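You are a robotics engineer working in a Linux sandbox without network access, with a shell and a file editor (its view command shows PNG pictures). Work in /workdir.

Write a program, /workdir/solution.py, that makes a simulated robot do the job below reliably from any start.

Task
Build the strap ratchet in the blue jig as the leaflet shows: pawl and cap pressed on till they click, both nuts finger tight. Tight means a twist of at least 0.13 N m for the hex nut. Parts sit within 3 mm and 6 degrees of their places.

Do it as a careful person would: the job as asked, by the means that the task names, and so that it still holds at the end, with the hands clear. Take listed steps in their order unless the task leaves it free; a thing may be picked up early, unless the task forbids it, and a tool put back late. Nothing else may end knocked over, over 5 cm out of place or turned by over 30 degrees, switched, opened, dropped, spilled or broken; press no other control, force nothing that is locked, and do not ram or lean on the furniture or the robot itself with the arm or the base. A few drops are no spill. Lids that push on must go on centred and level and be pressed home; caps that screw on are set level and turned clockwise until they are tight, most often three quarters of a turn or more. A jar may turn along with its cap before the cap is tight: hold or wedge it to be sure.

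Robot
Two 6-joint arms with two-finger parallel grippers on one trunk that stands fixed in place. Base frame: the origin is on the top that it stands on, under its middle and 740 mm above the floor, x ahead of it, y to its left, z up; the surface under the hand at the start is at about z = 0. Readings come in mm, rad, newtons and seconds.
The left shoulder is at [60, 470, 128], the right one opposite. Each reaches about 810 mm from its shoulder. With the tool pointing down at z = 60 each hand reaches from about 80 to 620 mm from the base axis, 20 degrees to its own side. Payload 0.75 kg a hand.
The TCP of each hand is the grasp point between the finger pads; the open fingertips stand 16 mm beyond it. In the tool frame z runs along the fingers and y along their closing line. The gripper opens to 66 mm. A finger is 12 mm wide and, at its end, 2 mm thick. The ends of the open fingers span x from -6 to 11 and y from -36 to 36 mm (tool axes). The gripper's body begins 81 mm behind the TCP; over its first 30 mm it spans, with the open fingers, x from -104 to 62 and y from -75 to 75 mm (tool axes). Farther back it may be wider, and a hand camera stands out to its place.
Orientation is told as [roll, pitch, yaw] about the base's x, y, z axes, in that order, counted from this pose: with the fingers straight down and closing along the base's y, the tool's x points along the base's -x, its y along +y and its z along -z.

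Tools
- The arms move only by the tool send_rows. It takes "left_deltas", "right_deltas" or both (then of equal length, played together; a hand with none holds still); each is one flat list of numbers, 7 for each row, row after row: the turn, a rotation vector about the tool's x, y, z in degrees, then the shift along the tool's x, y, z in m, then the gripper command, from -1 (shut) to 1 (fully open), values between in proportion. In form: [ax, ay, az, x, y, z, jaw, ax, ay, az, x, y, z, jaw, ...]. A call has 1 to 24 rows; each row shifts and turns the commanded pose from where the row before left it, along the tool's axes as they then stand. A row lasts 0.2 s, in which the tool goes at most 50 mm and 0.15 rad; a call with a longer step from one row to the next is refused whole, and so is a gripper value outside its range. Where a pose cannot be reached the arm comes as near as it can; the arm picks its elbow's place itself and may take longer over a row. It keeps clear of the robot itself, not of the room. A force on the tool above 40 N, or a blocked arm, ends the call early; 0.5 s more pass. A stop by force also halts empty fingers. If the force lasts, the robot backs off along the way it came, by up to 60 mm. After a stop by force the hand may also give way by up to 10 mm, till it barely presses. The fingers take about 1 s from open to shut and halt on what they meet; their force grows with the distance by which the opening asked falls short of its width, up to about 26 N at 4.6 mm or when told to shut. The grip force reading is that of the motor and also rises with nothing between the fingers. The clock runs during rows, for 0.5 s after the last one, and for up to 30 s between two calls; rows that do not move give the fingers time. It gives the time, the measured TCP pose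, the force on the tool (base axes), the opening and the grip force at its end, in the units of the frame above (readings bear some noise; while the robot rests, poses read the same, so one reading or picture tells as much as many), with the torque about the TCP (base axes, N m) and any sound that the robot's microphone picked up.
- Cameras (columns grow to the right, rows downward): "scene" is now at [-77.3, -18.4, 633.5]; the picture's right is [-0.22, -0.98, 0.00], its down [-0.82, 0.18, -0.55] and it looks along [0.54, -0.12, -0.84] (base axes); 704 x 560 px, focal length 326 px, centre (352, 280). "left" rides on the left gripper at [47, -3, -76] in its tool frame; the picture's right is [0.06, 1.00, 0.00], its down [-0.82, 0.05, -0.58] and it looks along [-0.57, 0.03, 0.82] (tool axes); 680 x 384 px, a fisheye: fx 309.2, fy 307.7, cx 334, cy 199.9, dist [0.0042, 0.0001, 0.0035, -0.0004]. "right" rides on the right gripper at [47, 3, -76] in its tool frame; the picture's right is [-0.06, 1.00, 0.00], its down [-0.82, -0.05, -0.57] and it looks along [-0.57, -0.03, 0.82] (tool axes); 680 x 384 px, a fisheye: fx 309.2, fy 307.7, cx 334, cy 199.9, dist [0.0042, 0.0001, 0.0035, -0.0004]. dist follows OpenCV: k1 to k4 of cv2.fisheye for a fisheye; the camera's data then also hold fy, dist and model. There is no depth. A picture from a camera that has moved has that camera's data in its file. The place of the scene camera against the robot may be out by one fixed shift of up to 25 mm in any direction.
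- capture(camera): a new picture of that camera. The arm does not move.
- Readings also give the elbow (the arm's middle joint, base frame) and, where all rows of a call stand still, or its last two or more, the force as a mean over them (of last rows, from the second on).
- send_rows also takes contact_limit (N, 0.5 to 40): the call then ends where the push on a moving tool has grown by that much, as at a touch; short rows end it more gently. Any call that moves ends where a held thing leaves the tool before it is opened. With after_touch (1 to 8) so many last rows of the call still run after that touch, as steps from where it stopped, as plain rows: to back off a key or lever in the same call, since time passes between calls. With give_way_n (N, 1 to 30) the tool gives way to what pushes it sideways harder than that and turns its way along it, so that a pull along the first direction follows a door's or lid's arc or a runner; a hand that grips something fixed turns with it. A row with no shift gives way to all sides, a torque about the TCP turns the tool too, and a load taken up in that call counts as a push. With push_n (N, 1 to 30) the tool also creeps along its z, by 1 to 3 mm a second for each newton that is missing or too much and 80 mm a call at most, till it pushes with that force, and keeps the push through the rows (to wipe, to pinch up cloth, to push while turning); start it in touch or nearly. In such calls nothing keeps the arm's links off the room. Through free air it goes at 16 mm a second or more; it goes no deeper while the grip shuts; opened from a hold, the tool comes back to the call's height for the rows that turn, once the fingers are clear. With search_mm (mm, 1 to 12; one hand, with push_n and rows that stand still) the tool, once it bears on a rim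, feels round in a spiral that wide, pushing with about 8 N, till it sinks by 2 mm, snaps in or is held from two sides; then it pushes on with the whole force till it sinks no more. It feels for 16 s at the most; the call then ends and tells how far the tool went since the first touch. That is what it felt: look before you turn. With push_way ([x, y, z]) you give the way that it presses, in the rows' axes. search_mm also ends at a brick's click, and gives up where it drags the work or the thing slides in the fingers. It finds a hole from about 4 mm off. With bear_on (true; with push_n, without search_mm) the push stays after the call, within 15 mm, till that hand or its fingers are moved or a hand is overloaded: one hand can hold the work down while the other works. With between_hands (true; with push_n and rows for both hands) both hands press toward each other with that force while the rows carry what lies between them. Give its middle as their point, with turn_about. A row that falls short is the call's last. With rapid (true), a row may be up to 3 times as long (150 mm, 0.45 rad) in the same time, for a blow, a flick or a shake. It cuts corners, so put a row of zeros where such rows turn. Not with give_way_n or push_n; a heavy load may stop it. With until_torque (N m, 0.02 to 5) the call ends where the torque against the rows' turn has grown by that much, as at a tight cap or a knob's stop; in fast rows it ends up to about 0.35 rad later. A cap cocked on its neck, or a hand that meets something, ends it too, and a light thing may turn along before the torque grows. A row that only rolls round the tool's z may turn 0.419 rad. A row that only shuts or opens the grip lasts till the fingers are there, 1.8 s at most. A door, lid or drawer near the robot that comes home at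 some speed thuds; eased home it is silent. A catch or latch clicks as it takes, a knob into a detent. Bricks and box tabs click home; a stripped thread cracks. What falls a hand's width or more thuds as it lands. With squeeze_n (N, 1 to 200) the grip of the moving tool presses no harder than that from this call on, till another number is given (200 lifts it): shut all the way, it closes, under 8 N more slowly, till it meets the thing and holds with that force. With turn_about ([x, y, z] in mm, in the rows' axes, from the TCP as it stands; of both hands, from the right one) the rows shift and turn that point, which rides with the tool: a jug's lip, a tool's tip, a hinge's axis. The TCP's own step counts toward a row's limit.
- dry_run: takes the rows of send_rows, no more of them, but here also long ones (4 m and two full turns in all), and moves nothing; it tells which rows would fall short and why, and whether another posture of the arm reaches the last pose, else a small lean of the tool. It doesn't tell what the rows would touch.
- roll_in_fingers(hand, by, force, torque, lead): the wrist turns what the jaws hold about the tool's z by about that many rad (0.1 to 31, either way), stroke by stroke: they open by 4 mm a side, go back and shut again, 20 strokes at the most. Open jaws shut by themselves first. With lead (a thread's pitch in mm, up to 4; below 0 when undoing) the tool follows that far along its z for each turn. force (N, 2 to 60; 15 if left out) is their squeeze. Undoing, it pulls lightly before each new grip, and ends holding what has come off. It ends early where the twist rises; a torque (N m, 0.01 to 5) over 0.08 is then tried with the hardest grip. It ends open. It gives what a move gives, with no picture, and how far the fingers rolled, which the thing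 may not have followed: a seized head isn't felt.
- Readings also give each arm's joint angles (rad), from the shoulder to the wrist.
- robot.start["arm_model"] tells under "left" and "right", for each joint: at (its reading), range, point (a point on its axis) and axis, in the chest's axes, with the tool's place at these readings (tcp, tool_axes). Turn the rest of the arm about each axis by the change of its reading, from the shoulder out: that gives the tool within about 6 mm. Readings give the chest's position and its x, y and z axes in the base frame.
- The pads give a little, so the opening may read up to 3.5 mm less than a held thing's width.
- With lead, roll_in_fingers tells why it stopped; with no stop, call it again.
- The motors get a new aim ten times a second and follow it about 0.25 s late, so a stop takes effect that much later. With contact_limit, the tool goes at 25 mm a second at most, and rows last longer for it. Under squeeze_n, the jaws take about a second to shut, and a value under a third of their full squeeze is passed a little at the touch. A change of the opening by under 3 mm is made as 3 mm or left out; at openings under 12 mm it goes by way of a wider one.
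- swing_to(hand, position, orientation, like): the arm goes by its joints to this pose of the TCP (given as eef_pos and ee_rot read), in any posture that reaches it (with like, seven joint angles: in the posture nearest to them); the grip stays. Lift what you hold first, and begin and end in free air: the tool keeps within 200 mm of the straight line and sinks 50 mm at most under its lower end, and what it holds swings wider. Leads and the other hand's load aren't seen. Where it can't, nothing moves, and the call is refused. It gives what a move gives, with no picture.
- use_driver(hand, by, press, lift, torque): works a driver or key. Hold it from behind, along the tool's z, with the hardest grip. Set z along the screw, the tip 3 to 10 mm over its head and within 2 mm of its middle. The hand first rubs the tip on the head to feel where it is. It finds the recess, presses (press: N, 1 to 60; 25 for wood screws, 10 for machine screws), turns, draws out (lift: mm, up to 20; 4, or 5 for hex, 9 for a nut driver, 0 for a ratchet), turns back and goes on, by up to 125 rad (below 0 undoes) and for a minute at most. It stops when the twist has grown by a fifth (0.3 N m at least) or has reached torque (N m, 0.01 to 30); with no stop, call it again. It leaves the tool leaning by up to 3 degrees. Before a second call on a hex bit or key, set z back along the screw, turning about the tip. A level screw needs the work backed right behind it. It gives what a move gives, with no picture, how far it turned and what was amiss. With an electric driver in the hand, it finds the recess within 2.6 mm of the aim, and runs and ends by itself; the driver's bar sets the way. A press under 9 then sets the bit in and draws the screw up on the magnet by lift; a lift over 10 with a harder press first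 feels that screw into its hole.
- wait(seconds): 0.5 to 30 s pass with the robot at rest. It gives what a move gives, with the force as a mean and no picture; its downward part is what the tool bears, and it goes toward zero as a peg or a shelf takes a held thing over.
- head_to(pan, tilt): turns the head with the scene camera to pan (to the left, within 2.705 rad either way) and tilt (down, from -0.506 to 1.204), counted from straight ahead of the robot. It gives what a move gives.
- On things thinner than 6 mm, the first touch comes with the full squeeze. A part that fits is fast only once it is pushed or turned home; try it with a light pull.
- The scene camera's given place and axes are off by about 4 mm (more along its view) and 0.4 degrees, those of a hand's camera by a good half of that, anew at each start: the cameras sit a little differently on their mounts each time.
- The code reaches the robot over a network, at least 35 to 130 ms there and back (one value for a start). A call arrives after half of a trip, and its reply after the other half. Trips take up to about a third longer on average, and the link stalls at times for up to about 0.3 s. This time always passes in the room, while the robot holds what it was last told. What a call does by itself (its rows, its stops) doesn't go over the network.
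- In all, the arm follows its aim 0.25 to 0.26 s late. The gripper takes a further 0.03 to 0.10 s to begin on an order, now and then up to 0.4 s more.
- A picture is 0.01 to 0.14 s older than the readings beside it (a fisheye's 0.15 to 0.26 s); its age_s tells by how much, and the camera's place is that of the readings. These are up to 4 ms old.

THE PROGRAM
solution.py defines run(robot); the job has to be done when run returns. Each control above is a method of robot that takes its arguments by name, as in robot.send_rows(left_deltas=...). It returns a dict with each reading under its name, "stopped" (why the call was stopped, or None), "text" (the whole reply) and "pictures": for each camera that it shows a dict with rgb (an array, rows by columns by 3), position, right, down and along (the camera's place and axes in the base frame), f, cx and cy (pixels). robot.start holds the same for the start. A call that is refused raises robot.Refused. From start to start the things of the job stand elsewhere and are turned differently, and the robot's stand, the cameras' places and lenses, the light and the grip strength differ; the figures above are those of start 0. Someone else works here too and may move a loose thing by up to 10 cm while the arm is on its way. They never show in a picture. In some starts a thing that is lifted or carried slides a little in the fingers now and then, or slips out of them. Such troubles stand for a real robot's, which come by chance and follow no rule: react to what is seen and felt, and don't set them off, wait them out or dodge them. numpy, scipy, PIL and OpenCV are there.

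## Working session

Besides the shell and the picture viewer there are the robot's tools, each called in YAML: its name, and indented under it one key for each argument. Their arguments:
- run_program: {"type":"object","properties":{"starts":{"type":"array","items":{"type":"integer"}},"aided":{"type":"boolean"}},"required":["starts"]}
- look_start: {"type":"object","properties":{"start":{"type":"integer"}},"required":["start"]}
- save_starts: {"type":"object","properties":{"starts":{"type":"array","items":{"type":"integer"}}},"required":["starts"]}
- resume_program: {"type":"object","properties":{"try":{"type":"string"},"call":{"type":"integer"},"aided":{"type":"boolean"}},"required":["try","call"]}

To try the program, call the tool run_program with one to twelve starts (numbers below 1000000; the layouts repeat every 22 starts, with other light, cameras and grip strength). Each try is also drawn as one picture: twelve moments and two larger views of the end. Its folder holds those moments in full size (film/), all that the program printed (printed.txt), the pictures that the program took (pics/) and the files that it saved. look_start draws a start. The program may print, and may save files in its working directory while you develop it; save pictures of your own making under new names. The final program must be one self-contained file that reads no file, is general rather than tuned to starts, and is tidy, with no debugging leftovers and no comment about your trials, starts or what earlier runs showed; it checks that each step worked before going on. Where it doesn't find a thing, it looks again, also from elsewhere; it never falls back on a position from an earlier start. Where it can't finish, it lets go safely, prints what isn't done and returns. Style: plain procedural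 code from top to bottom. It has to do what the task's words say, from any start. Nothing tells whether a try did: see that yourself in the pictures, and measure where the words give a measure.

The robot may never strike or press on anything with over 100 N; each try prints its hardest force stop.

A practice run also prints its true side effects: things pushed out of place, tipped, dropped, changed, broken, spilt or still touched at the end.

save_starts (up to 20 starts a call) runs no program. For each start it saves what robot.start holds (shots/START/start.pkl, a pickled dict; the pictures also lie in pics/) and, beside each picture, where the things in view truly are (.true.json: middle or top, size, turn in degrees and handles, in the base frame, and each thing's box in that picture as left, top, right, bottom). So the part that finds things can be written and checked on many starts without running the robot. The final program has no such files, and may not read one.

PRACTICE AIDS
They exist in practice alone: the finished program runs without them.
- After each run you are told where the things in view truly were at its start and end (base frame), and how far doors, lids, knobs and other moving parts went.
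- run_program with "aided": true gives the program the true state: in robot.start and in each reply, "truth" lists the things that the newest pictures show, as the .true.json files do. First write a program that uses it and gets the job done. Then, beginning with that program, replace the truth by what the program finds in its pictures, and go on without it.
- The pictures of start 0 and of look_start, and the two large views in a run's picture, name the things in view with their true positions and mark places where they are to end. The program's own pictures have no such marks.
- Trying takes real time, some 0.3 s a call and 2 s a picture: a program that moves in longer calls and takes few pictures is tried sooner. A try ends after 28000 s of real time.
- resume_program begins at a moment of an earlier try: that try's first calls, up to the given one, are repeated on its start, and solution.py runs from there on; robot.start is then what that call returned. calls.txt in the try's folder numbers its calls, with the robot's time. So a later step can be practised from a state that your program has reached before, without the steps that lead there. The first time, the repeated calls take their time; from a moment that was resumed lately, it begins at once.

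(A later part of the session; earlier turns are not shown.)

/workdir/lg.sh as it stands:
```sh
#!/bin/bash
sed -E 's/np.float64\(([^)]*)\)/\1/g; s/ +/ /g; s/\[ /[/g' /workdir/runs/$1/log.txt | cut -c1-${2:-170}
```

```bash
cd /workdir; ./lg.sh 037_start1 | grep -v -E "sight|lead|sink|down|jig found|mate found|held found" | awk '/\[621 /{f=1} f' | head -70; ./lg.sh 037_start1 | awk '/\[102 /{f=1} /\[145 /{f=0} f' | grep -v "held found"
```

```text
[621 919s] seen cap found 0.90 free 0.83 tilt 8 [8.92 -2.54 -0.46 -0.01 -0.02 1.25]
[626 927s] closed 29.6 short -1.3
[628 929s] checkpoint held9
[640 944s] put 0 [-0.42 -0.78 2.12 0.23 -0.57 -0.11] pull [-4.3 0.3 -6.7]
[647 955s] push 12 [1.77 -1.57 -1.22] [1.4 -1.3 14.2] 
 SOUND 648 heard snap
[648 957s] push 19 [1.74 -1.6 -1.99] [4.1 -5.9 25.2] snap
[651 961s] built cap [0.9 0.88 0.88 0.9 ] [0.22 0.1 0.94 -0.02 -0. 0.49]
[651 961s] checkpoint built10
[651 961s] ===== pawl plan left from [188. -57. 6.] tilt 0 lean 10 turn 105 to [305. 155. 95.] [-0.99 0.35 1.56 0.17 1.18 -1.31]
[653 966s] seen pawl found 0.99 free 1.00 tilt 1 [1.42 -0.27 -0.05 0.08 0.01 0.15]
[655 969s] closed 16.7 short -5.4
[657 971s] checkpoint held10
[674 996s] put 0 [1.87 -0.57 2.19 0.45 -1.11 2.57] pull [0.8 0.8 -4.9]
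[686 1015s] push 12 [-0.13 -0.31 0.5 ] [3.5 -11.4 18.5] 
[687 1017s] push 19 [0.24 -0.18 -0.84] [1.5 -7.3 26.7] 
[688 1019s] push 26 [0.39 -0.26 -0.87] [-0.8 -5.6 31.3] 
[689 1021s] push 30 [0.52 -0.45 -0.93] [-0.4 -4.3 36.4] 
[690 1023s] TROUBLE the pawl does not click
[696 1034s] built pawl [0.54 0.57 0.55 0.59] [0.32 -0.34 1.42 0.02 -0.02 2.51]
[696 1034s] checkpoint built11
[699 1034s] ===== nut plan right from [196. 22. 8.] tilt 0 lean -0 turn 180 to [300. -17. 103.] [1.08 0.77 0.88 -0. 1.49 0.05]
[703 1049s] seen nut found 0.81 free 0.81 tilt 0 [1.13 -2.23 -0.8 0. 0. 0.29]
[707 1056s] closed 17.9 short -3.3
[709 1057s] checkpoint held11
[728 1083s] put 0 [0.58 0.2 12.24 0.06 1.59 0.34] pull [-3. -0.8 -9.3]
[730 1088s] stroke True q5 2.59 w 17.9 tq 0.06 height 11.5 tips -0.9
[733 1093s] nut 0.95 [0.52 -1.36 -0.79] to tool [0.37 -1.83 5.13] yaw 1
[735 1096s] steer [-0.83 0.91 9.18]
[736 1097s] steer [-0.15 1.02 10.28]
[737 1098s] steer [-0.05 1.02 10.48]
[739 1104s] stroke True q5 2.59 w 17.9 tq 0.04 height 9.3 tips -6.0
[742 1109s] nut 0.94 [-1.69 -0.05 -0.04] to tool [-0.61 -1.52 3.15] yaw 0
[744 1111s] steer [-1.28 1.05 11.25]
[745 1113s] steer [-1.29 0.95 11.15]
[746 1114s] steer [0.3 0.04 11.05]
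[748 1120s] stroke True q5 2.59 w 17.9 tq 0.04 height 7.8 tips -6.0
[751 1124s] nut 0.98 [-0.44 -0.05 -0.21] to tool [1.21 0.3 4.72] yaw -0
[753 1127s] steer [1. -0.06 9.67]
[754 1128s] steer [1.11 0.24 9.57]
[755 1130s] steer [0.92 0.34 8.46]
[757 1136s] stroke True q5 2.58 w 17.9 tq 0.03 height 6.1 tips -4.0
[760 1140s] nut 0.92 [0.94 0.47 0.16] to tool [0.44 -0.48 5.12] yaw 1
[762 1143s] steer [0.14 0.88 9.27]
[763 1144s] steer [0.37 1.1 9.17]
[764 1145s] steer [0.25 -0.05 9.08]
 !! 766 send_rows stopped in row 17 (right hand): the torque grew by the amount asked; the commanded pose is now the measured one []
[766 1151s] stroke False q5 1.97 w 17.9 tq -0.15 height 5.0 tips -4.3
[769 1155s] nut 0.59 [-1.11 -0.12 0.18] to tool [0.44 -0.02 5.33] yaw -0
[771 1157s] steer [0.05 -0.37 9.07]
[772 1158s] steer [0.59 0.68 8.56]
[773 1160s] steer [0.49 0.59 8.26]
[775 1164s] stroke True q5 2.58 w 17.9 tq 0.04 height 4.4 tips -2.7
[778 1169s] nut 0.21 [-0.75 0.51 2.41] to tool [-5.55 -5.93 4.93] yaw -19
[778 1169s] TROUBLE the nut is not on its stud
Traceback (most recent call last):
 File "solution.py", line 1785, in run
 trial()
 ~~~~~^^
 File "solution.py", line 1799, in trial
 do_step(*step); checkpoint("built%d" % len(cell.built))
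 ~~~~~~~^^^^^^^
 File "solution.py", line 1701, in do_step
 T = see_built(picture, name, seat(place, mate), entry)
 File "solution.py", line 1573, in see_built
 jig = see_jig(picture, place[:3, 3], [(part, cell.jig @ place)])
 File "solution.py", line 1488, in see_jig
 raise Trouble("the jig is not where it was")
<run_path>.Trouble: the jig is not where it was

[102 187s] checkpoint held0
[104 193s] jig found 0.85 [-0.11 -0.34 0.43 0. 0. 0.05]
[105 195s] lead 22 [2.29 1.23 10.47 2.25 -3.75 -0.01] pull [0.3 -2. 13.6]
[106 196s] lead 18 [0.01 -0.17 12.87 0.61 -1.13 0.08] pull [0.3 -2. 18.9]
[107 196s] jig found 0.85 [-0.17 -0.41 0.32 0. 0. 0.13]
[108 198s] lead 15 [0.25 -0.73 10.63 0.7 -1.07 0.09] pull [-0.6 -2. 17.1]
[109 199s] lead 12 [0.41 0.06 8.39 0.63 -0.61 -0.07] pull [-0.5 -2.1 16.5]
[111 201s] sink [0.17 -0.2 8.48 -3.55 5.55 -0.02] pull [-0.5 -2.2 15.8]
[112 202s] sink [-0.14 -0.28 7.28 -3.6 5.88 0. ] pull [-0.6 -2.1 13.9]
[113 203s] sink [-0.17 -0.55 6.21 -3.79 6.02 -0.02] pull [-0.7 -2.1 12. ]
[114 205s] sink [-0.07 -0.59 5.22 -3.9 6.15 -0.1 ] pull [-0.7 -2.3 10. ]
[115 206s] sink [-0.32 -0.63 4.15 -4.05 6.33 -0.01] pull [-0.7 -2.2 8.3]
[117 209s] sink [-1.63 -1.79 9.46 -0.4 0.62 0.1 ] pull [0.6 -4.4 3.1]
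[118 211s] sink [-2.79 -2.76 9.57 -0.59 0.83 0.09] pull [-0.3 -3.4 -0.1]
[119 212s] sink [-4.68 -3.14 9.25 -0.69 1.28 0.13] pull [-0.6 -1.8 -2.8]
[120 213s] sink [-5.52 -3.85 9.27 -0.92 1.46 0.06] pull [-1.1 -1. -5.8]
[121 214s] sink [-7.03 -5.04 9.08 -1.17 1.92 0.03] pull [-2.1 0.2 -8.7]
[122 214s] jig found 0.89 [-0.06 -0.11 0.15 0. 0. 0.05]
[122 214s] put 0 [-5.88 -4.18 9.95 -0.32 0.02 1.02] pull [-2.1 0.2 -8.7]
[124 216s] jig found 0.85 [-0.04 -0.4 0.16 0. 0. 0.01]
[125 218s] lead 22 [-7.27 -5.72 26.2 0.84 -1.96 0.56] pull [-0.6 -1.8 18.2]
[126 220s] lead 18 [-0.92 -1.46 12.81 1.05 -1.17 -0.02] pull [-0.5 -3. 17.3]
[127 220s] jig found 0.88 [-0.17 -0.38 0.51 0. 0. 0.13]
[128 221s] lead 15 [-0.73 -2.28 11.2 0.28 -0.54 0.84] pull [-2.3 -2.6 15.8]
[129 222s] lead 12 [-0.13 -0.18 9.6 0.31 -0.71 0.14] pull [-1.7 -2.7 15.4]
[131 224s] sink [-1.2 -0.69 9.97 -3.99 5.72 0.03] pull [-1.9 -2. 14.5]
[132 226s] sink [-0.88 -0.09 8.28 -4.05 5.82 0. ] pull [-1.3 -2.3 13.2]
[133 227s] sink [-0.55 -0.09 7.78 -4.08 5.94 -0.02] pull [-1.3 -2.7 10.7]
[134 228s] sink [-0.72 -0.44 6.61 -4.25 6.16 -0.04] pull [-1.6 -2.7 8.8]
[135 229s] sink [-0.68 -0.47 5.33 -4.39 6.35 0.04] pull [-1.5 -2.9 7.1]
[136 231s] sink [-0.68 -0.47 5.03 -4.39 6.35 0.04] pull [-1.5 -2.9 4.6]
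[137 232s] sink [-0.49 -0.59 3.74 -4.49 6.49 0.02] pull [-1.6 -3.1 3.3]
[139 235s] sink [-0.64 -0.04 2.53 -0.46 0.41 0.27] pull [0.8 -5.9 4.6]
[140 237s] sink [-0.57 -0.03 0.53 -0.47 0.25 0.26] pull [0.8 -5.9 3.6]
[141 238s] sink [-0.57 -0.03 0.53 -0.47 0.25 0.26] pull [0.8 -5.9 1.4]
[142 239s] sink [-0.56 -0.14 0.53 -0.47 0.25 0.15] pull [0.7 -5.9 -0.8]
[143 240s] sink [-0.97 -0.72 0.11 -0.48 0.45 0.14] pull [0.2 -5.6 -2.7]
[144 240s] jig found 0.84 [-0.14 -0.35 -0.02 0. 0. 0.11]
[144 240s] put 1 [-0.35 -0.14 0.67 0.36 -0.43 -1.86] pull [0.2 -5.6 -2.7]
[149 248s] jig found 0.88 [0.57 -0.29 0.19 0. 0. 0.05]
[149 248s] built spool [0.9 0.9 0.91 0.89] [-0.29 -0.2 0.24 -0.13 -0.08 -3.17]
[149 248s] checkpoint built1
[149 248s] ===== lower handle arm plan left from [436. 394. 68.] tilt 0 lean 20 turn 75 to [300. 99. 25.] [-1.21 0.78 1.12 0.32 1.05 -1.07]
[151 252s] seen lower handle arm found 0.87 free 0.87 tilt 0 [1.97 -1.07 -0.48 0.07 -0.25 -0.05]
[152 255s] down [-0.26 0.99 8.88] lag 3.9
[153 256s] down [-0.18 0.94 1.87] lag 0.9
[154 257s] down [1.42 0.14 1.79] lag 2.6
[155 259s] down [-0.2 -0. -0.01] lag 2.6
[156 260s] closed 11.0 short -0.0
[158 262s] checkpoint held1
[160 267s] jig found 0.88 [0.35 -0.84 -0.11 0. 0. -0.27]
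[160 267s] mate found 0.95 [-0.01 -0.2 -0.04 -0.04 0.03 -0.44]
[161 268s] lead 100 [-0.92 -0.34 90. -0.31 1.58 0.26] pull [-1.6 -0.1 5. ]
[162 270s] lead 96 [-0.16 -0.02 87.43 -0.26 1.34 0.04] pull [-1.6 0.2 4. ]
[163 270s] jig found 0.88 [0.21 -1.1 -0.31 0. 0. -0.26]
[163 270s] mate found 0.95 [-0.22 0.03 -0.1 -0.04 0.02 -0.35]
[164 271s] lead 93 [-0.95 0.29 84.01 -0.36 1.58 -0.18] pull [-1.5 -0.2 5.5]
[165 272s] lead 90 [0.27 -0.34 81.34 -0.48 1.21 -0.22] pull [-0.9 0.6 5.4]
[166 274s] sink [0.22 -0.87 57.14 -0.73 1.12 -0.02] pull [-0.9 0.5 4.4]
[167 276s] sink [-0.32 -0.17 32.72 -0.75 0.86 -0.21] pull [-1.3 -0.2 3.3]
[168 278s] sink [-0.94 0.21 10.46 -0.82 0.85 -0.4 ] pull [-1.3 -0.8 2.8]
[169 279s] sink [-1.49 -0.31 6.79 -0.77 0.87 -0.31] pull [-1. -1.3 3.5]
[170 280s] sink [-1.25 0.41 3.4 -0.85 0.84 -0.4 ] pull [-1.5 -1.1 3.8]
[171 281s] sink [-0.82 0.61 1.65 -0.8 0.82 -0.36] pull [-1.8 -0.7 2.5]
[172 282s] sink [-0.18 1.1 0.79 -0.35 0.56 -0.43] pull [-1.9 -0.2 -0.1]
[173 284s] sink [-0.1 1.05 0.62 -0.26 0.46 -0.34] pull [-2. -0.2 -2.7]
[174 285s] sink [-0.1 1.05 0.52 -0.26 0.46 -0.34] pull [-2. -0.2 -4.9]
[175 285s] jig found 0.84 [-0.03 -1.15 -0.04 0. 0. -0. ]
[175 285s] mate found 0.93 [0.17 0.03 0. -0.01 0. -0.01]
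[175 285s] put 0 [0.56 0.34 0.35 -0.07 0.13 -0.4 ] pull [-2. -0.2 -4.9]
[180 292s] jig found 0.91 [0.71 -1.04 -0.28 0. 0. -0.2 ]
[180 292s] built lower handle arm [0.87 0.87 0.87 0.33] [0.67 0.26 0.45 0.32 -0.02 -0.32]
[180 292s] checkpoint built2
[180 292s] ===== wheel plan right from [305. -173. 25.] tilt 0 lean 20 turn -13 to [301. 99. 29.] [1.15 0.99 0.79 0.07 1.01 -0.21]
[185 306s] seen wheel found 0.93 free 0.93 tilt 0 [0.44 0.69 -1.3 -0.14 -0.04 0.32]
[186 309s] down [2.39 -2.38 9.09] lag 3.9
[187 310s] down [0.86 -1.91 2.63] lag 1.5
[188 312s] down [-0.22 -0.78 -0.15] lag 1.4
[189 313s] closed 46.0 short -0.1
[191 315s] checkpoint held2
[193 319s] jig found 0.83 [0.38 -0.55 0.35 0. 0. 0.02]
[193 319s] mate found 0.80 [-0.18 -0.02 -0.06 -0.05 -0.01 0.12]
[194 321s] lead 96 [-0.48 -0.42 96.07 -0.56 0.31 0.22] pull [0.2 -0. 27.1]
[195 322s] lead 92 [0.32 -0.67 96.76 -0.08 -0.06 0.13] pull [-0.3 -0.3 22.4]
[196 322s] jig found 0.86 [0.31 -0.38 0.61 0. 0. 0.09]
[196 322s] mate found 0.86 [-0.01 0.02 0.01 -0.04 0. 0.07]
[197 324s] lead 89 [-0.42 -0.56 87.32 0. 0.12 -0.22] pull [-0.6 0.5 24.1]
[198 325s] lead 86 [-0.49 -0.56 87.72 -0.02 0.01 -0.22] pull [-0.9 0.9 22.5]
[199 326s] sink [-0.05 -0.86 86.91 -0.04 -0.1 -0.22] pull [-1.2 0.5 20.3]
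[200 327s] sink [-1.14 -0.41 81.43 0.13 0.22 -0.23] pull [-0.8 1.5 22.8]
[201 328s] sink [-0.08 -0.62 81.22 0.09 -0.01 -0.23] pull [-1. 0.5 20. ]
[202 330s] sink [-0.08 -0.71 76.92 0.09 -0.01 -0.22] pull [-1.1 0.5 21.3]
[203 332s] sink [-0.36 -0.35 50.02 0.09 -0.01 -0.3 ] pull [-0.7 0.8 23.2]
[204 333s] sink [-0.74 -0.47 31.5 -0.18 -0.37 -0.18] pull [-0.8 1.2 16.7]
[205 335s] sink [-0.5 -0.64 16.67 -0.31 -1.17 -0.16] pull [-0.9 1.2 10. ]
[206 336s] sink [0.08 -0.43 14.26 -0.36 -1.45 -0.15] pull [-0.7 0.7 5.8]
[207 338s] sink [0.61 -0.43 13.16 -0.37 -1.56 -0.03] pull [-0.7 0.2 2.6]
[208 339s] sink [0.63 -0.53 11.06 -0.38 -1.62 -0.15] pull [-0.8 0.2 1.6]
[209 340s] sink [0.76 -0.42 9.26 -0.4 -1.73 -0.14] pull [-0.7 0.1 0.4]
[210 341s] sink [0.43 -0.41 5.96 -0.38 -1.62 -0.14] pull [-0.7 0.4 0.7]
[211 342s] sink [0.64 -0.5 1.66 -0.38 -1.62 -0.14] pull [-0.8 0.2 2. ]
[212 344s] sink [0.71 -0.5 0.15 -0.41 -1.85 -0.07] pull [-0.8 0.2 0.5]
[213 344s] jig found 0.77 [0.54 -0.21 -0.23 0. 0. 0.02]
[213 344s] mate found 0.82 [-0.02 -0.04 0. -0.07 0.01 -1.04]
[213 344s] put 0 [0.72 -0.23 1.11 -0.29 -0.02 0.32] pull [-0.8 0.2 0.5]
[218 350s] jig found 0.85 [0.26 -0.54 0.52 0. 0. -0.15]
[218 350s] built wheel [0.79 0.79 0.79 0.73] [0.72 -0.22 0.99 -0.04 0.04 0.53]
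[218 350s] checkpoint built3
[218 350s] ===== lower frame plate plan left from [360. 381. 60.] tilt 0 lean -0 turn 180 to [301. 98. 33.] [-0.97 0.51 1.45 0. 1.18 0.61]
[223 364s] seen lower frame plate found 0.92 free 0.92 tilt 0 [-0.55 -1.71 -0.33 -0.09 -0.19 0.05]
[224 367s] down [0.79 0.15 8.97] lag 3.6
[225 368s] down [0.73 0.09 3.83] lag 2.5
[226 369s] down [-0.48 0.76 -0.29] lag 2.2
[227 371s] closed 33.4 short -0.3
[229 373s] checkpoint held3
[231 377s] jig found 0.85 [-0.01 -0.71 -0.91 0. 0. 0.12]
[231 377s] mate found 0.00 [-0. 0. -0. 0. 0. 0.]
[232 378s] lead 92 [-0.54 -0.85 84.17 0.74 -0.8 -0.12] pull [-2.8 2. 1.9]
[233 380s] lead 88 [0.35 0.3 80.43 0.8 -0.91 -0.16] pull [-2.5 1.6 1.9]
[234 380s] jig found 0.89 [0.28 -0.43 0.52 0. 0. -0. ]
[234 380s] mate found 0.00 [-0. 0. 0. -0. 0. -0.]
[235 381s] lead 85 [0.59 0.05 78.12 0.47 -1.03 0.32] pull [-2.4 1.5 1.4]
[236 382s] lead 82 [1.3 0.36 75.18 0.47 -1.16 0.01] pull [-2.2 0.8 2.3]
[237 384s] sink [1.02 -0.12 73.85 0.48 -0.93 -0.02] pull [-2.7 0.9 1.5]
[238 386s] sink [0.75 -0.32 51.22 0.29 -0.73 -0.2 ] pull [-2.8 1. -0.8]
[239 387s] sink [2.12 -0.06 26.19 0.12 -0.5 0.12] pull [-2.3 -0.6 -0.7]
[240 389s] sink [1.67 0.12 9.35 0.26 -0.64 0.04] pull [-2.2 0. -0.1]
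[241 390s] sink [1.65 -0.34 6.54 0.27 -0.64 0.02] pull [-2.7 0. -0.3]
[242 392s] sink [1.63 -0.29 3.33 0.28 -0.64 -0.01] pull [-2.7 0.1 -0. ]
[243 393s] sink [2.32 0.06 0.42 0.29 -0.64 -0.1 ] pull [-2.4 -0.6 -0.1]
[244 394s] sink [1.79 -0.21 -0.12 0.18 -0.52 -0.11] pull [-2.6 -0.2 -1.7]
[245 394s] jig found 0.86 [-0.66 -0.05 0.24 0. 0. 0.01]
[245 394s] mate found 0.92 [-0.05 -0.01 -0.18 -0.14 0.03 1.23]
[245 394s] put 0 [1.05 0.11 0.29 0.18 -0.58 0.06] pull [-2.6 -0.2 -1.7]
[250 401s] jig found 0.90 [-0.45 -0.21 0.2 0. 0. 0.05]
[250 401s] built lower frame plate [0.93 0.93 0.94 0.54] [0.75 0.09 0.53 -0.11 -0.27 0.05]
[250 401s] checkpoint built4
[250 401s] ===== grip plan right from [402. -190. 45.] tilt 0 lean 10 turn 75 to [299. -17. 29.] [1.07 0.71 1.2 0.04 1.07 -0.23]
[253 413s] seen grip found 0.95 free 0.94 tilt 0 [-1.16 0.13 -0.52 0.19 -0.21 -7.26]
[254 416s] down [2.95 -1.97 8.69] lag 3.9
[255 417s] down [1.17 -1.23 2.54] lag 1.7
[256 418s] down [1.38 0.07 0.04] lag 1.8
[257 420s] down [0.37 -0.32 -1.66] lag 1.6
[258 421s] closed 27.0 short -1.7
[260 423s] checkpoint held4
[262 427s] jig found 0.76 [-0.49 -0.25 0.55 0. 0. 0.04]
[262 427s] mate found 0.97 [-0.36 0.16 0.06 0.02 -0.02 0.14]
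[263 428s] lead 101 [-1.36 -0.07 94.79 0.08 -0.34 0.24] pull [1.5 2.1 5.5]
[264 430s] lead 97 [-1.06 0.04 94.89 0.08 -0.34 0.18] pull [2.2 2. 5.5]
[265 430s] jig found 0.78 [-0.7 -0.65 1.02 0. 0. 0.11]
[265 430s] mate found 0.95 [0.36 -0.13 0.05 0.01 -0. 0.03]
[266 431s] lead 94 [-0.16 0.09 94.12 0.17 -0.32 -0.18] pull [2.2 1.9 5.3]
[267 433s] lead 92 [0.99 0.35 92.82 0.25 0.07 -0.22] pull [1.1 1.8 4. ]
[268 434s] lead 92 [1.09 0.45 92.72 0.25 0.07 -0.22] pull [0.3 1.6 3.7]
[269 435s] lead 92 [1.18 0.62 91.15 0.02 0.12 0.01] pull [-0.6 1.1 4.8]
[270 436s] sink [1.39 0.98 90.84 0.13 0.1 0.07] pull [-0.8 0.8 2.1]
[271 438s] sink [2.13 2.18 89.22 0.29 0.01 0.06] pull [-1.5 -0.3 0.7]
[272 439s] sink [2.24 2.35 89.1 0.4 -0.01 0.06] pull [-1.6 -0.4 -2.2]
[273 440s] sink [2.87 3.86 88.95 0.76 -0.26 0.15] pull [-2.1 -1.7 -5.1]
[274 441s] sink [3.72 5.98 88.39 1.29 -0.54 0.01] pull [-2.8 -3.5 -7.5]
[275 441s] jig found 0.82 [-0.85 -0.3 0.46 0. 0. 0.06]
[275 441s] mate found 0.96 [0.08 0.03 0.09 0.04 -0.01 -0.05]
[275 441s] put 0 [2.7 3.94 89.19 -3.95 1.63 -1.47] pull [-2.8 -3.5 -7.5]
[277 444s] jig found 0.83 [-0.83 -0.56 0.48 0. 0. 0.13]
[277 444s] mate found 0.92 [-0.12 0.15 0.06 0.02 0.02 -0.07]
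[278 446s] lead 101 [2.04 3.69 101.06 -1.61 0.08 -1.14] pull [-1.3 -3.2 23.5]
[279 447s] lead 97 [0.57 -0.58 87.69 -1.71 0.9 -0.51] pull [-1.1 -1. 21.4]
[280 447s] jig found 0.75 [-0.43 -0.3 0.8 0. 0. 0.08]
[280 447s] mate found 0.89 [-0.03 -0.03 0.04 0.03 0. 0.04]
[281 449s] lead 94 [0.37 0.05 83.37 -1.5 0.53 -0.02] pull [-1.1 -1.1 20.1]
[282 450s] lead 92 [-0.22 0.02 78.92 -1.06 0.81 -0.04] pull [-0.9 -1.1 20.7]
[283 452s] sink [0.82 -0. 62.63 -0.29 0.49 0.05] pull [-1.8 -0.6 11.9]
[284 454s] sink [1.49 0.84 47.02 0.73 -0.09 -0.04] pull [-2.1 -0.8 2.5]
< truncated lines 244-486 >
...0.42 -0.21 14.55 -0.03 -1.06 -0.03] pull [-2.6 0.4 0.6]
[525 790s] sink [-0.08 -0.24 11.87 -0.03 -1.06 -0.02] pull [-2.9 0.2 0.3]
[526 791s] sink [-0.02 0.14 8.98 -0.02 -1.06 -0.01] pull [-2.7 -0.1 0.2]
[527 792s] sink [0.49 0.55 9.02 0.22 -1.39 -0.06] pull [-2.7 -0.7 -2.8]
[528 794s] sink [1.02 0.85 9.19 0.53 -1.82 -0.1 ] pull [-2.9 -1.1 -5.9]
[529 795s] sink [1.42 1.14 9.02 0.64 -2.03 -0.08] pull [-2.9 -1.6 -8.8]
[530 795s] jig found 0.81 [-0.61 -0.27 0.5 0. 0. 0.03]
[530 795s] mate found 0.88 [0.02 0.13 -0.05 0.01 -0. 0.19]
[530 795s] put 4 [1.26 0.53 9.34 -0.35 -1.29 -0.13] pull [-2.9 -1.6 -8.8]
[532 798s] jig found 0.74 [-0.71 -0.32 0.93 0. 0. 0.03]
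[532 798s] mate found 0.83 [-0.19 -0.07 -0.22 -0. -0.01 -0.1 ]
[533 799s] lead 20 [0.76 -0.02 22.57 -0.6 -0.84 0.13] pull [-0.2 0.6 30.5]
[534 800s] lead 16 [2.18 -0.59 24.66 0.34 -0.99 0.21] pull [-1.8 0.2 22.4]
[535 800s] jig found 0.73 [-0.6 -0.24 0.86 0. 0. -0. ]
[535 800s] mate found 0.87 [-0.1 -0.03 -0.25 -0. -0. -0.09]
[536 802s] lead 14 [1.93 -1.32 24.41 0.07 -0.85 -0.06] pull [-3.3 0.7 11.6]
[537 804s] lead 11 [0.75 -0.67 21.03 0.26 -0.74 -0.12] pull [-3.4 1.1 1.6]
[538 805s] lead 21 [-0.46 0.93 20.29 -0.08 -0.68 -0.05] pull [-2.2 0.8 1.9]
[539 806s] lead 20 [-0.51 0.49 19.77 -0.41 -0.75 0.05] pull [-1.7 0.9 2. ]
[540 808s] sink [-0.21 -0.39 17.67 -0.36 -0.51 -0. ] pull [-2. 0.9 1. ]
[541 809s] sink [0.83 0.57 16.11 -0.19 -0.75 0.01] pull [-2.1 -0.4 -0.4]
[542 810s] sink [1.05 0.67 13.02 -0.24 -0.79 0.04] pull [-2.1 -0.7 -0.3]
[543 811s] sink [0.62 0.93 10.17 -0.16 -0.89 0.18] pull [-1.7 -0.5 -0.4]
[544 813s] sink [1.08 1. 9.2 -0.08 -1.06 0.2 ] pull [-1.9 -0.9 -2.4]
[545 814s] sink [1.79 0.99 9.27 0.05 -1.61 0.17] pull [-2.4 -1.2 -5.4]
[546 815s] sink [2.49 1.3 9.22 0.2 -1.87 0.19] pull [-2.6 -1.9 -8.4]
[547 815s] jig found 0.79 [-0.44 -0.19 0.49 0. 0. 0.02]
[547 815s] mate found 0.76 [0.12 0.14 0.04 0.03 0.01 0.04]
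[547 815s] put 5 [2.83 1.46 9.44 0.5 -1.67 0.01] pull [-2.6 -1.9 -8.4]
[549 817s] jig found 0.75 [-0.61 -0.27 0.81 0. 0. 0.04]
[549 817s] mate found 0.81 [-0.12 -0.09 -0.22 -0. -0.01 -0.02]
[550 819s] lead 20 [2.53 -2.46 20.79 -0.17 -1.38 -0.19] pull [-4.3 1.9 30.9]
[551 820s] lead 16 [0.94 -0.54 20.88 -0.24 -1.16 0.3 ] pull [-4.1 1.9 26.6]
[552 820s] jig found 0.77 [-0.45 -0.33 0.73 0. 0. 0.03]
[552 820s] mate found 0.84 [-0.1 0.01 -0.17 -0. 0. 0.05]
[553 822s] lead 14 [-0.64 1.77 20.95 0.31 -0.54 0.08] pull [-1.9 1.6 19.2]
[554 824s] lead 11 [0.91 0.92 22.18 0.3 -0.96 -0.12] pull [-2.1 1.1 8.1]
[555 825s] lead 22 [0.91 0.94 21.98 0.25 -1. 0.02] pull [-2.1 0.3 7.2]
[556 826s] lead 22 [0.23 -0.08 20.72 -0.32 -0.76 0. ] pull [-2.3 0.6 7.4]
[557 827s] sink [0.46 0.95 20.62 -0.14 -0.64 0.05] pull [-2. 0.4 4.5]
[558 829s] sink [0.72 1.14 20.47 -0.02 -0.91 0.2 ] pull [-2. 0.1 1.6]
[559 830s] sink [0.47 0.49 18.7 0.02 -1.03 0.17] pull [-2.3 0.8 0.4]
[560 831s] sink [0.96 1.1 13.8 0.02 -0.83 0.2 ] pull [-2.2 -0. 2.3]
[561 832s] sink [1.73 1.47 13.65 0.14 -1.11 0.23] pull [-2.5 -0.8 -0.5]
[562 834s] sink [1.68 1.13 10.96 0.09 -1.15 0.15] pull [-2.7 -0.5 -0.8]
[563 835s] sink [1.32 0.81 9.22 0.21 -1.43 0.07] pull [-2.6 0. -2.1]
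[564 836s] sink [1.84 0.95 9.29 0.37 -1.82 0.13] pull [-2.9 -0.3 -5.1]
[565 837s] sink [2.12 1.03 9.21 0.36 -2.04 0.06] pull [-3. -0.5 -8. ]
[566 837s] jig found 0.83 [-0.17 -0.12 0.5 0. 0. -0. ]
[566 837s] mate found 0.78 [0.06 0.1 0.05 0.03 0. -0.05]
[566 837s] put 6 [1.91 1.25 9.42 0.17 -1.59 0.09] pull [-3. -0.5 -8. ]
[568 839s] jig found 0.78 [-0.6 -0.4 0.66 0. 0. 0.09]
[568 839s] mate found 0.83 [-0.08 -0.12 -0.18 0. 0. -0.03]
[569 841s] lead 20 [1.9 -0.17 21.47 0. -0.8 0.05] pull [-1. 0.1 30. ]
[570 842s] lead 16 [1.21 -1.45 20.8 -0.06 -0.19 -0.37] pull [-2.3 0.9 25.6]
[571 842s] jig found 0.78 [-0.59 -0.43 0.88 0. 0. 0.1 ]
[571 842s] mate found 0.84 [0.02 0.02 -0.16 -0. 0. -0.05]
[572 844s] lead 14 [1.31 -0.41 21.66 0.12 -0.64 -0.17] pull [-2.7 0.6 17.6]
[573 845s] lead 11 [1.5 0.63 21.62 0.45 -0.91 -0.01] pull [-2.7 -0.2 7. ]
[574 846s] lead 21 [0.67 -0.62 20.27 -0.02 -0.67 0. ] pull [-3.4 0.2 6.9]
[575 848s] lead 20 [0.51 -0.65 19.86 -0.14 -0.61 0.09] pull [-4. 0.4 6.9]
[576 849s] sink [-0.56 -0.56 19.17 -0.02 -0.67 -0.05] pull [-3.5 0.5 4.6]
[577 850s] sink [-0.61 -0.38 18.11 0.09 -0.81 0.08] pull [-3.3 0.4 2.6]
[578 851s] sink [-1.06 -0.37 16.81 -0.19 -1.01 0.14] pull [-2.9 0.7 0.9]
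[579 852s] sink [-1.26 0.19 15.23 -0.03 -1.05 0.06] pull [-2.4 0.5 -0.5]
[580 854s] sink [-0.65 0.62 12.26 -0.02 -1.05 0.18] pull [-2.5 -0.2 -0.5]
[581 855s] sink [-0.96 0.58 9.3 0.06 -1.02 0.29] pull [-2.4 0. -0.5]
[582 856s] sink [0.05 0.56 9.14 0.14 -1.31 0.16] pull [-3.1 -0.6 -3.3]
[583 857s] sink [0.95 1.09 9.22 0.35 -1.82 0.23] pull [-3.3 -1.5 -6.4]
[584 859s] sink [1.15 1.19 9.08 0.5 -2.08 0.19] pull [-3.3 -1.6 -9.2]
[585 859s] jig found 0.79 [-0.38 -0.24 0.56 0. 0. 0.12]
[585 859s] mate found 0.82 [0.14 0.08 0.03 0.02 0.01 0.04]
[585 859s] put 7 [1.23 1.52 9.37 0.39 -1.74 0.14] pull [-3.3 -1.6 -9.2]
[587 861s] jig found 0.76 [-0.54 -0.15 0.68 0. 0. 0.14]
[587 861s] mate found 0.87 [-0.03 -0.08 -0.17 0. 0. 0.08]
[588 862s] lead 20 [0.71 0.41 24.12 -0.29 -1.05 0.42] pull [-0.6 0.8 27.1]
[589 864s] lead 16 [0.82 0.73 24.95 0.34 -0.88 0.16] pull [-0.5 0.5 18.7]
[590 864s] jig found 0.78 [-0.72 -0.42 0.8 0. 0. 0.12]
[590 864s] mate found 0.82 [-0.04 -0.01 -0.21 -0. 0. 0.02]
[591 865s] lead 14 [1.64 -1.17 25.26 0.37 -1.77 -0.02] pull [-2. 1. 7.1]
[592 867s] lead 11 [1.4 -1.38 13.23 -0.17 -0.51 -0.43] pull [-3.2 1.2 4.8]
[593 868s] lead 13 [0.65 0.28 13.11 -0.21 -0.39 -0.28] pull [-2.9 0.6 4.5]
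[594 869s] sink [1.84 0.85 13.14 0.02 -0.59 -0.41] pull [-2.7 -0.4 1.5]
[595 870s] sink [1.78 1.31 10.48 0.1 -0.69 -0.28] pull [-2.3 -0.6 1.2]
[596 872s] sink [1.56 2.13 9.25 0.31 -0.84 0.01] pull [-1.6 -1. -0.6]
[597 873s] sink [1.84 2.18 9.27 0.41 -0.85 0.04] pull [-1.8 -1.2 -3.6]
[598 874s] sink [2.53 2.3 9.24 0.52 -1.35 0.08] pull [-2.1 -1.7 -6.5]
[599 875s] sink [3.11 2.31 9.28 0.63 -1.63 -0.01] pull [-2.5 -2. -9.5]
[600 875s] jig found 0.82 [-0.3 -0.23 0.62 0. 0. 0.01]
[600 875s] mate found 0.79 [0.05 0.04 -0.07 0.01 0. 0.01]
[600 875s] put 8 [3.25 2.71 9.46 0.76 -1.52 0.02] pull [-2.5 -2. -9.5]
[601 877s] TROUBLE the cap does not go onto its seat
[607 890s] lead 9 [0.94 -4.15 6.65 -0.53 0.16 -0.12] pull [-5. 1.7 5.4]
[608 892s] sink [0.87 -4.03 4.16 -0.39 0.26 -0.3 ] pull [-4.9 1.7 4.9]
[609 893s] sink [0.81 -3.93 2.26 -0.31 0.32 -0.45] pull [-4.8 1.7 3.8]
[610 894s] sink [2.07 -3.1 2.32 0.08 -0.19 -0.43] pull [-4.7 0.4 0.8]
[611 895s] sink [2.28 -2.96 2.24 0.18 -0.33 -0.48] pull [-4.7 0.2 -2.1]
[612 897s] sink [2.79 -2.82 2.09 0.33 -0.65 -0.39] pull [-4.8 -0.3 -4.9]
[613 898s] sink [3.21 -2.63 2.01 0.52 -0.73 -0.42] pull [-4.9 -0.7 -7.8]
[616 902s] ===== cap plan left from [129. 246. 9.] tilt 0 lean -0 turn -135 to [301. 98. 105.] [-1. 0.53 1.27 0. 1.34 0.06]
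[621 919s] seen cap found 0.90 free 0.83 tilt 8 [8.92 -2.54 -0.46 -0.01 -0.02 1.25]
[622 922s] down [1.99 0.88 10.17] lag 4.2
[623 923s] down [1.63 0.93 4.71] lag 3.8
[624 924s] down [1.26 0.69 0.55] lag 3.6
[625 926s] down [-0.38 0.94 -1.31] lag 2.4
[626 927s] closed 29.6 short -1.3
[628 929s] checkpoint held9
[630 933s] jig found 0.87 [-1.03 -0.62 0.49 0. 0. 0.02]
[630 933s] mate found 0.85 [-0.1 0.05 0.01 -0. -0.01 -0.01]
[631 935s] lead 20 [-0.16 -1.23 17.17 0.26 -0.5 0.4 ] pull [-1.8 0.4 -2.2]
[632 936s] lead 16 [0.84 -0.52 12.54 0.48 -0.5 -0.15] pull [-2.2 -0.3 -1.1]
[633 936s] jig found 0.88 [-0.82 -0.61 0.38 0. 0. -0.02]
[633 936s] mate found 0.00 [0. 0. 0. 0. -0. -0.]
[634 938s] lead 14 [1.44 -0.13 10.73 0.71 -0.56 -0.07] pull [-2.6 -1.2 -0.7]
[635 939s] lead 11 [-0.2 -1.36 8.91 0.56 -0.31 -0.1 ] pull [-3.8 -0.2 -1.4]
[636 940s] lead 9 [0.22 -0.31 4. 0.57 -0.3 -0.15] pull [-3.9 -0.3 -0.3]
[637 942s] sink [0.45 -0.15 1.91 0.49 -0.22 -0.18] pull [-3.8 -0.6 -0.8]
[638 943s] sink [0.04 -0.83 1.83 0.25 -0.12 -0.2 ] pull [-4.2 -0.1 -3.7]
[639 944s] sink [-0.37 -1.05 1.84 0.14 0.01 -0.21] pull [-4.3 0.3 -6.7]
[640 944s] jig found 0.77 [-0.92 -0.37 0.23 0. 0. -0.04]
[640 944s] mate found 0.00 [-0. 0. -0. 0. -0. -0.]
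[640 944s] put 0 [-0.42 -0.78 2.12 0.23 -0.57 -0.11] pull [-4.3 0.3 -6.7]
[645 952s] down [1.35 0.12 4.44] lag -0.2
[646 953s] down [1.04 -0.34 1.13] lag 1.7
[647 955s] push 12 [1.77 -1.57 -1.22] [1.4 -1.3 14.2] 
 SOUND 648 heard snap
[648 957s] push 19 [1.74 -1.6 -1.99] [4.1 -5.9 25.2] snap
[651 961s] jig found 0.81 [-0.54 -0.42 -0.15 0. 0. 0.02]
[651 961s] built cap [0.9 0.88 0.88 0.9 ] [0.22 0.1 0.94 -0.02 -0. 0.49]
[651 961s] checkpoint built10
[651 961s] ===== pawl plan left from [188. -57. 6.] tilt 0 lean 10 turn 105 to [305. 155. 95.] [-0.99 0.35 1.56 0.17 1.18 -1.31]
[653 966s] seen pawl found 0.99 free 1.00 tilt 1 [1.42 -0.27 -0.05 0.08 0.01 0.15]
[654 968s] down [-4.29 3.3 -5.36] lag -9.6
[655 969s] closed 16.7 short -5.4
[657 971s] checkpoint held10
[660 979s] jig found 0.76 [-0.73 0.49 0.04 0. 0. -0.14]
[660 979s] mate found 0.78 [-0.69 -0.18 -0.18 0. 0.05 0.09]
[661 982s] lead 22 [-1.14 -0.89 11.36 -0.71 0.88 1.18] pull [0.4 -1.4 10.3]
[662 983s] lead 18 [-1.12 -1.01 11.37 -0.72 1.04 0.4 ] pull [1. -1.9 10.3]
[663 983s] jig found 0.75 [-0.57 0.61 0.02 0. 0. -0.08]
[663 983s] mate found 0.73 [-0.18 -0.04 -0.11 -0. 0.02 -0.1 ]
[664 985s] lead 15 [0.72 -0.74 6.54 -0.51 0.72 -0.33] pull [1.2 -0.6 14.4]
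[665 986s] lead 12 [0.63 -0.84 6.14 -0.51 0.72 -0.33] pull [1.6 0.1 14.4]
[666 988s] sink [0.35 -1.06 3.53 -0.52 0.72 -0.47] pull [1.9 -0.1 14. ]
[667 989s] sink [0.64 -0.86 2.53 -0.44 0.54 -0.11] pull [1.7 0.1 12. ]
[668 990s] sink [1.29 -0.47 2.23 -0.36 0.43 -0.07] pull [1.3 0.7 9.3]
[669 992s] sink [1.34 -0.24 2.05 -0.23 0.34 -0.15] pull [1.1 0.7 6.4]
[670 993s] sink [1.31 -0.02 1.57 -0.09 0.19 -0.12] pull [0.9 0.7 3.9]
[671 994s] sink [1.41 0.11 1.4 0.12 -0.06 -0.23] pull [0.9 0.7 1.1]
[672 995s] sink [1.62 0.13 1.33 0.28 -0.38 -0.23] pull [0.9 0.8 -1.9]
[673 996s] sink [1.73 0.26 1.37 0.5 -0.69 -0.4 ] pull [0.8 0.8 -4.9]
[674 996s] jig found 0.60 [-0.43 0.69 0.1 0. 0. -0.2 ]
[674 996s] mate found 0.79 [0.07 -0.15 -0.08 0. 0.02 -0.16]
[674 996s] put 0 [1.87 -0.57 2.19 0.45 -1.11 2.57] pull [0.8 0.8 -4.9]
[679 1005s] down [-1.17 -2.97 0.65] lag -22.3
[680 1006s] down [-1.05 -3.25 0.68] lag -18.9
[681 1008s] down [-0.9 -2.81 0.63] lag -16.1
[682 1009s] down [-0.57 -2.1 0.43] lag -15.6
[683 1010s] down [-0.63 -1.82 0.45] lag -15.1
[684 1011s] down [-0.73 -1.72 0.45] lag -14.7
[685 1013s] down [-0.12 -0.48 0.6 ] lag -14.1
[686 1015s] push 12 [-0.13 -0.31 0.5 ] [3.5 -11.4 18.5] 
[687 1017s] push 19 [0.24 -0.18 -0.84] [1.5 -7.3 26.7] 
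[688 1019s] push 26 [0.39 -0.26 -0.87] [-0.8 -5.6 31.3] 
[689 1021s] push 30 [0.52 -0.45 -0.93] [-0.4 -4.3 36.4] 
[690 1023s] TROUBLE the pawl does not click
[696 1034s] jig found 0.76 [-0.43 0.51 0.13 0. 0. -0.29]
[696 1034s] built pawl [0.54 0.57 0.55 0.59] [0.32 -0.34 1.42 0.02 -0.02 2.51]
[696 1034s] checkpoint built11
[699 1034s] ===== nut plan right from [196. 22. 8.] tilt 0 lean -0 turn 180 to [300. -17. 103.] [1.08 0.77 0.88 -0. 1.49 0.05]
[703 1049s] seen nut found 0.81 free 0.81 tilt 0 [1.13 -2.23 -0.8 0. 0. 0.29]
[704 1052s] down [5.08 -1.58 5.45] lag 1.0
[705 1053s] down [3.39 -1.55 1.61] lag 1.2
[706 1054s] down [1.89 -0.75 -3.32] lag -2.2
[707 1056s] closed 17.9 short -3.3
[709 1057s] checkpoint held11
[712 1065s] jig found 0.77 [-0.41 -0. 0.78 0. 0. 0.03]
[712 1065s] mate found 0.87 [-0.25 -0.15 -0.07 0.07 0.06 0.19]
[713 1067s] lead 27 [-0.94 2.25 22.85 0.44 -0.61 -0.31] pull [-4.5 -1. 19. ]
[714 1068s] lead 23 [-0.46 -0.07 20.44 -0.12 -0.7 -0.2 ] pull [-4. -1.4 16.2]
[715 1068s] jig found 0.75 [-0.51 0.36 0.77 0. 0. 0.06]
[715 1068s] mate found 0.92 [0.25 -0.28 -0.06 -0.02 0.07 0.11]
[716 1070s] lead 20 [0.1 -0.35 15.47 -0.16 -0.28 -0.41] pull [-3.7 -1.2 17.6]
[717 1071s] lead 18 [0.12 0.05 15.67 0.01 -0.27 -0.24] pull [-3.8 -1.1 17.2]
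[718 1072s] sink [0.86 0.04 13.98 0.14 -0.38 -0.01] pull [-3.4 -0.5 15.9]
[719 1073s] sink [0.54 -0.25 12.47 0.13 -0.26 -0. ] pull [-3.3 -0.9 14.4]
[720 1074s] sink [0.64 -0.27 12.47 0.17 -0.14 -0. ] pull [-3.2 -0.8 11.4]
[721 1076s] sink [0.52 -0.3 12.45 0.08 0.37 0. ] pull [-3.2 -0.8 8.4]
[722 1077s] sink [0.44 -0.31 12.44 0.05 0.65 0. ] pull [-3.2 -0.8 5.4]
[723 1078s] sink [0.39 -0.41 12.33 0.02 1.05 0.01] pull [-3.1 -0.8 2.6]
[724 1079s] sink [0.37 -0.5 12.32 -0. 1.34 0.01] pull [-3. -0.8 -0.4]
[725 1081s] sink [0.31 -0.5 12.31 -0.02 1.57 0.01] pull [-2.9 -0.8 -3.4]
[726 1082s] sink [0.19 -0.43 12.2 -0.05 1.85 0.02] pull [-3. -0.8 -6.3]
[727 1083s] sink [0.11 -0.43 12.2 -0.07 2.14 0.02] pull [-3. -0.8 -9.3]
[728 1083s] jig found 0.71 [-0.41 0.78 0.7 0. 0. 0.12]
[728 1083s] mate found 0.91 [-0.72 -0.49 -0.02 0.01 0.02 -0.17]
[728 1083s] put 0 [0.58 0.2 12.24 0.06 1.59 0.34] pull [-3. -0.8 -9.3]
[730 1088s] stroke True q5 2.59 w 17.9 tq 0.06 height 11.5 tips -0.9
[733 1093s] nut 0.95 [0.52 -1.36 -0.79] to tool [0.37 -1.83 5.13] yaw 1
[735 1096s] steer [-0.83 0.91 9.18]
[736 1097s] steer [-0.15 1.02 10.28]
[737 1098s] steer [-0.05 1.02 10.48]
[739 1104s] stroke True q5 2.59 w 17.9 tq 0.04 height 9.3 tips -6.0
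[742 1109s] nut 0.94 [-1.69 -0.05 -0.04] to tool [-0.61 -1.52 3.15] yaw 0
[744 1111s] steer [-1.28 1.05 11.25]
[745 1113s] steer [-1.29 0.95 11.15]
[746 1114s] steer [0.3 0.04 11.05]
[748 1120s] stroke True q5 2.59 w 17.9 tq 0.04 height 7.8 tips -6.0
[751 1124s] nut 0.98 [-0.44 -0.05 -0.21] to tool [1.21 0.3 4.72] yaw -0
[753 1127s] steer [1. -0.06 9.67]
[754 1128s] steer [1.11 0.24 9.57]
[755 1130s] steer [0.92 0.34 8.46]
[757 1136s] stroke True q5 2.58 w 17.9 tq 0.03 height 6.1 tips -4.0
[760 1140s] nut 0.92 [0.94 0.47 0.16] to tool [0.44 -0.48 5.12] yaw 1
[762 1143s] steer [0.14 0.88 9.27]
[763 1144s] steer [0.37 1.1 9.17]
[764 1145s] steer [0.25 -0.05 9.08]
 !! 766 send_rows stopped in row 17 (right hand): the torque grew by the amount asked; the commanded pose is now the measured one []
[766 1151s] stroke False q5 1.97 w 17.9 tq -0.15 height 5.0 tips -4.3
[769 1155s] nut 0.59 [-1.11 -0.12 0.18] to tool [0.44 -0.02 5.33] yaw -0
[771 1157s] steer [0.05 -0.37 9.07]
[772 1158s] steer [0.59 0.68 8.56]
[773 1160s] steer [0.49 0.59 8.26]
[775 1164s] stroke True q5 2.58 w 17.9 tq 0.04 height 4.4 tips -2.7
[778 1169s] nut 0.21 [-0.75 0.51 2.41] to tool [-5.55 -5.93 4.93] yaw -19
[778 1169s] TROUBLE the nut is not on its stud
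[785 1183s] jig found 0.30 [-0.05 -0.21 0.93 0. 0. -0.03]
Traceback (most recent call last):
 File "solution.py", line 1785, in run
 trial()
 ~~~~~^^
 File "solution.py", line 1799, in trial
 do_step(*step); checkpoint("built%d" % len(cell.built))
 ~~~~~~~^^^^^^^
 File "solution.py", line 1701, in do_step
 T = see_built(picture, name, seat(place, mate), entry)
 File "solution.py", line 1573, in see_built
 jig = see_jig(picture, place[:3, 3], [(part, cell.jig @ place)])
 File "solution.py", line 1488, in see_jig
 raise Trouble("the jig is not where it was")
<run_path>.Trouble: the jig is not where it was

[785 1183s] end wall 1537 cpu 74
```

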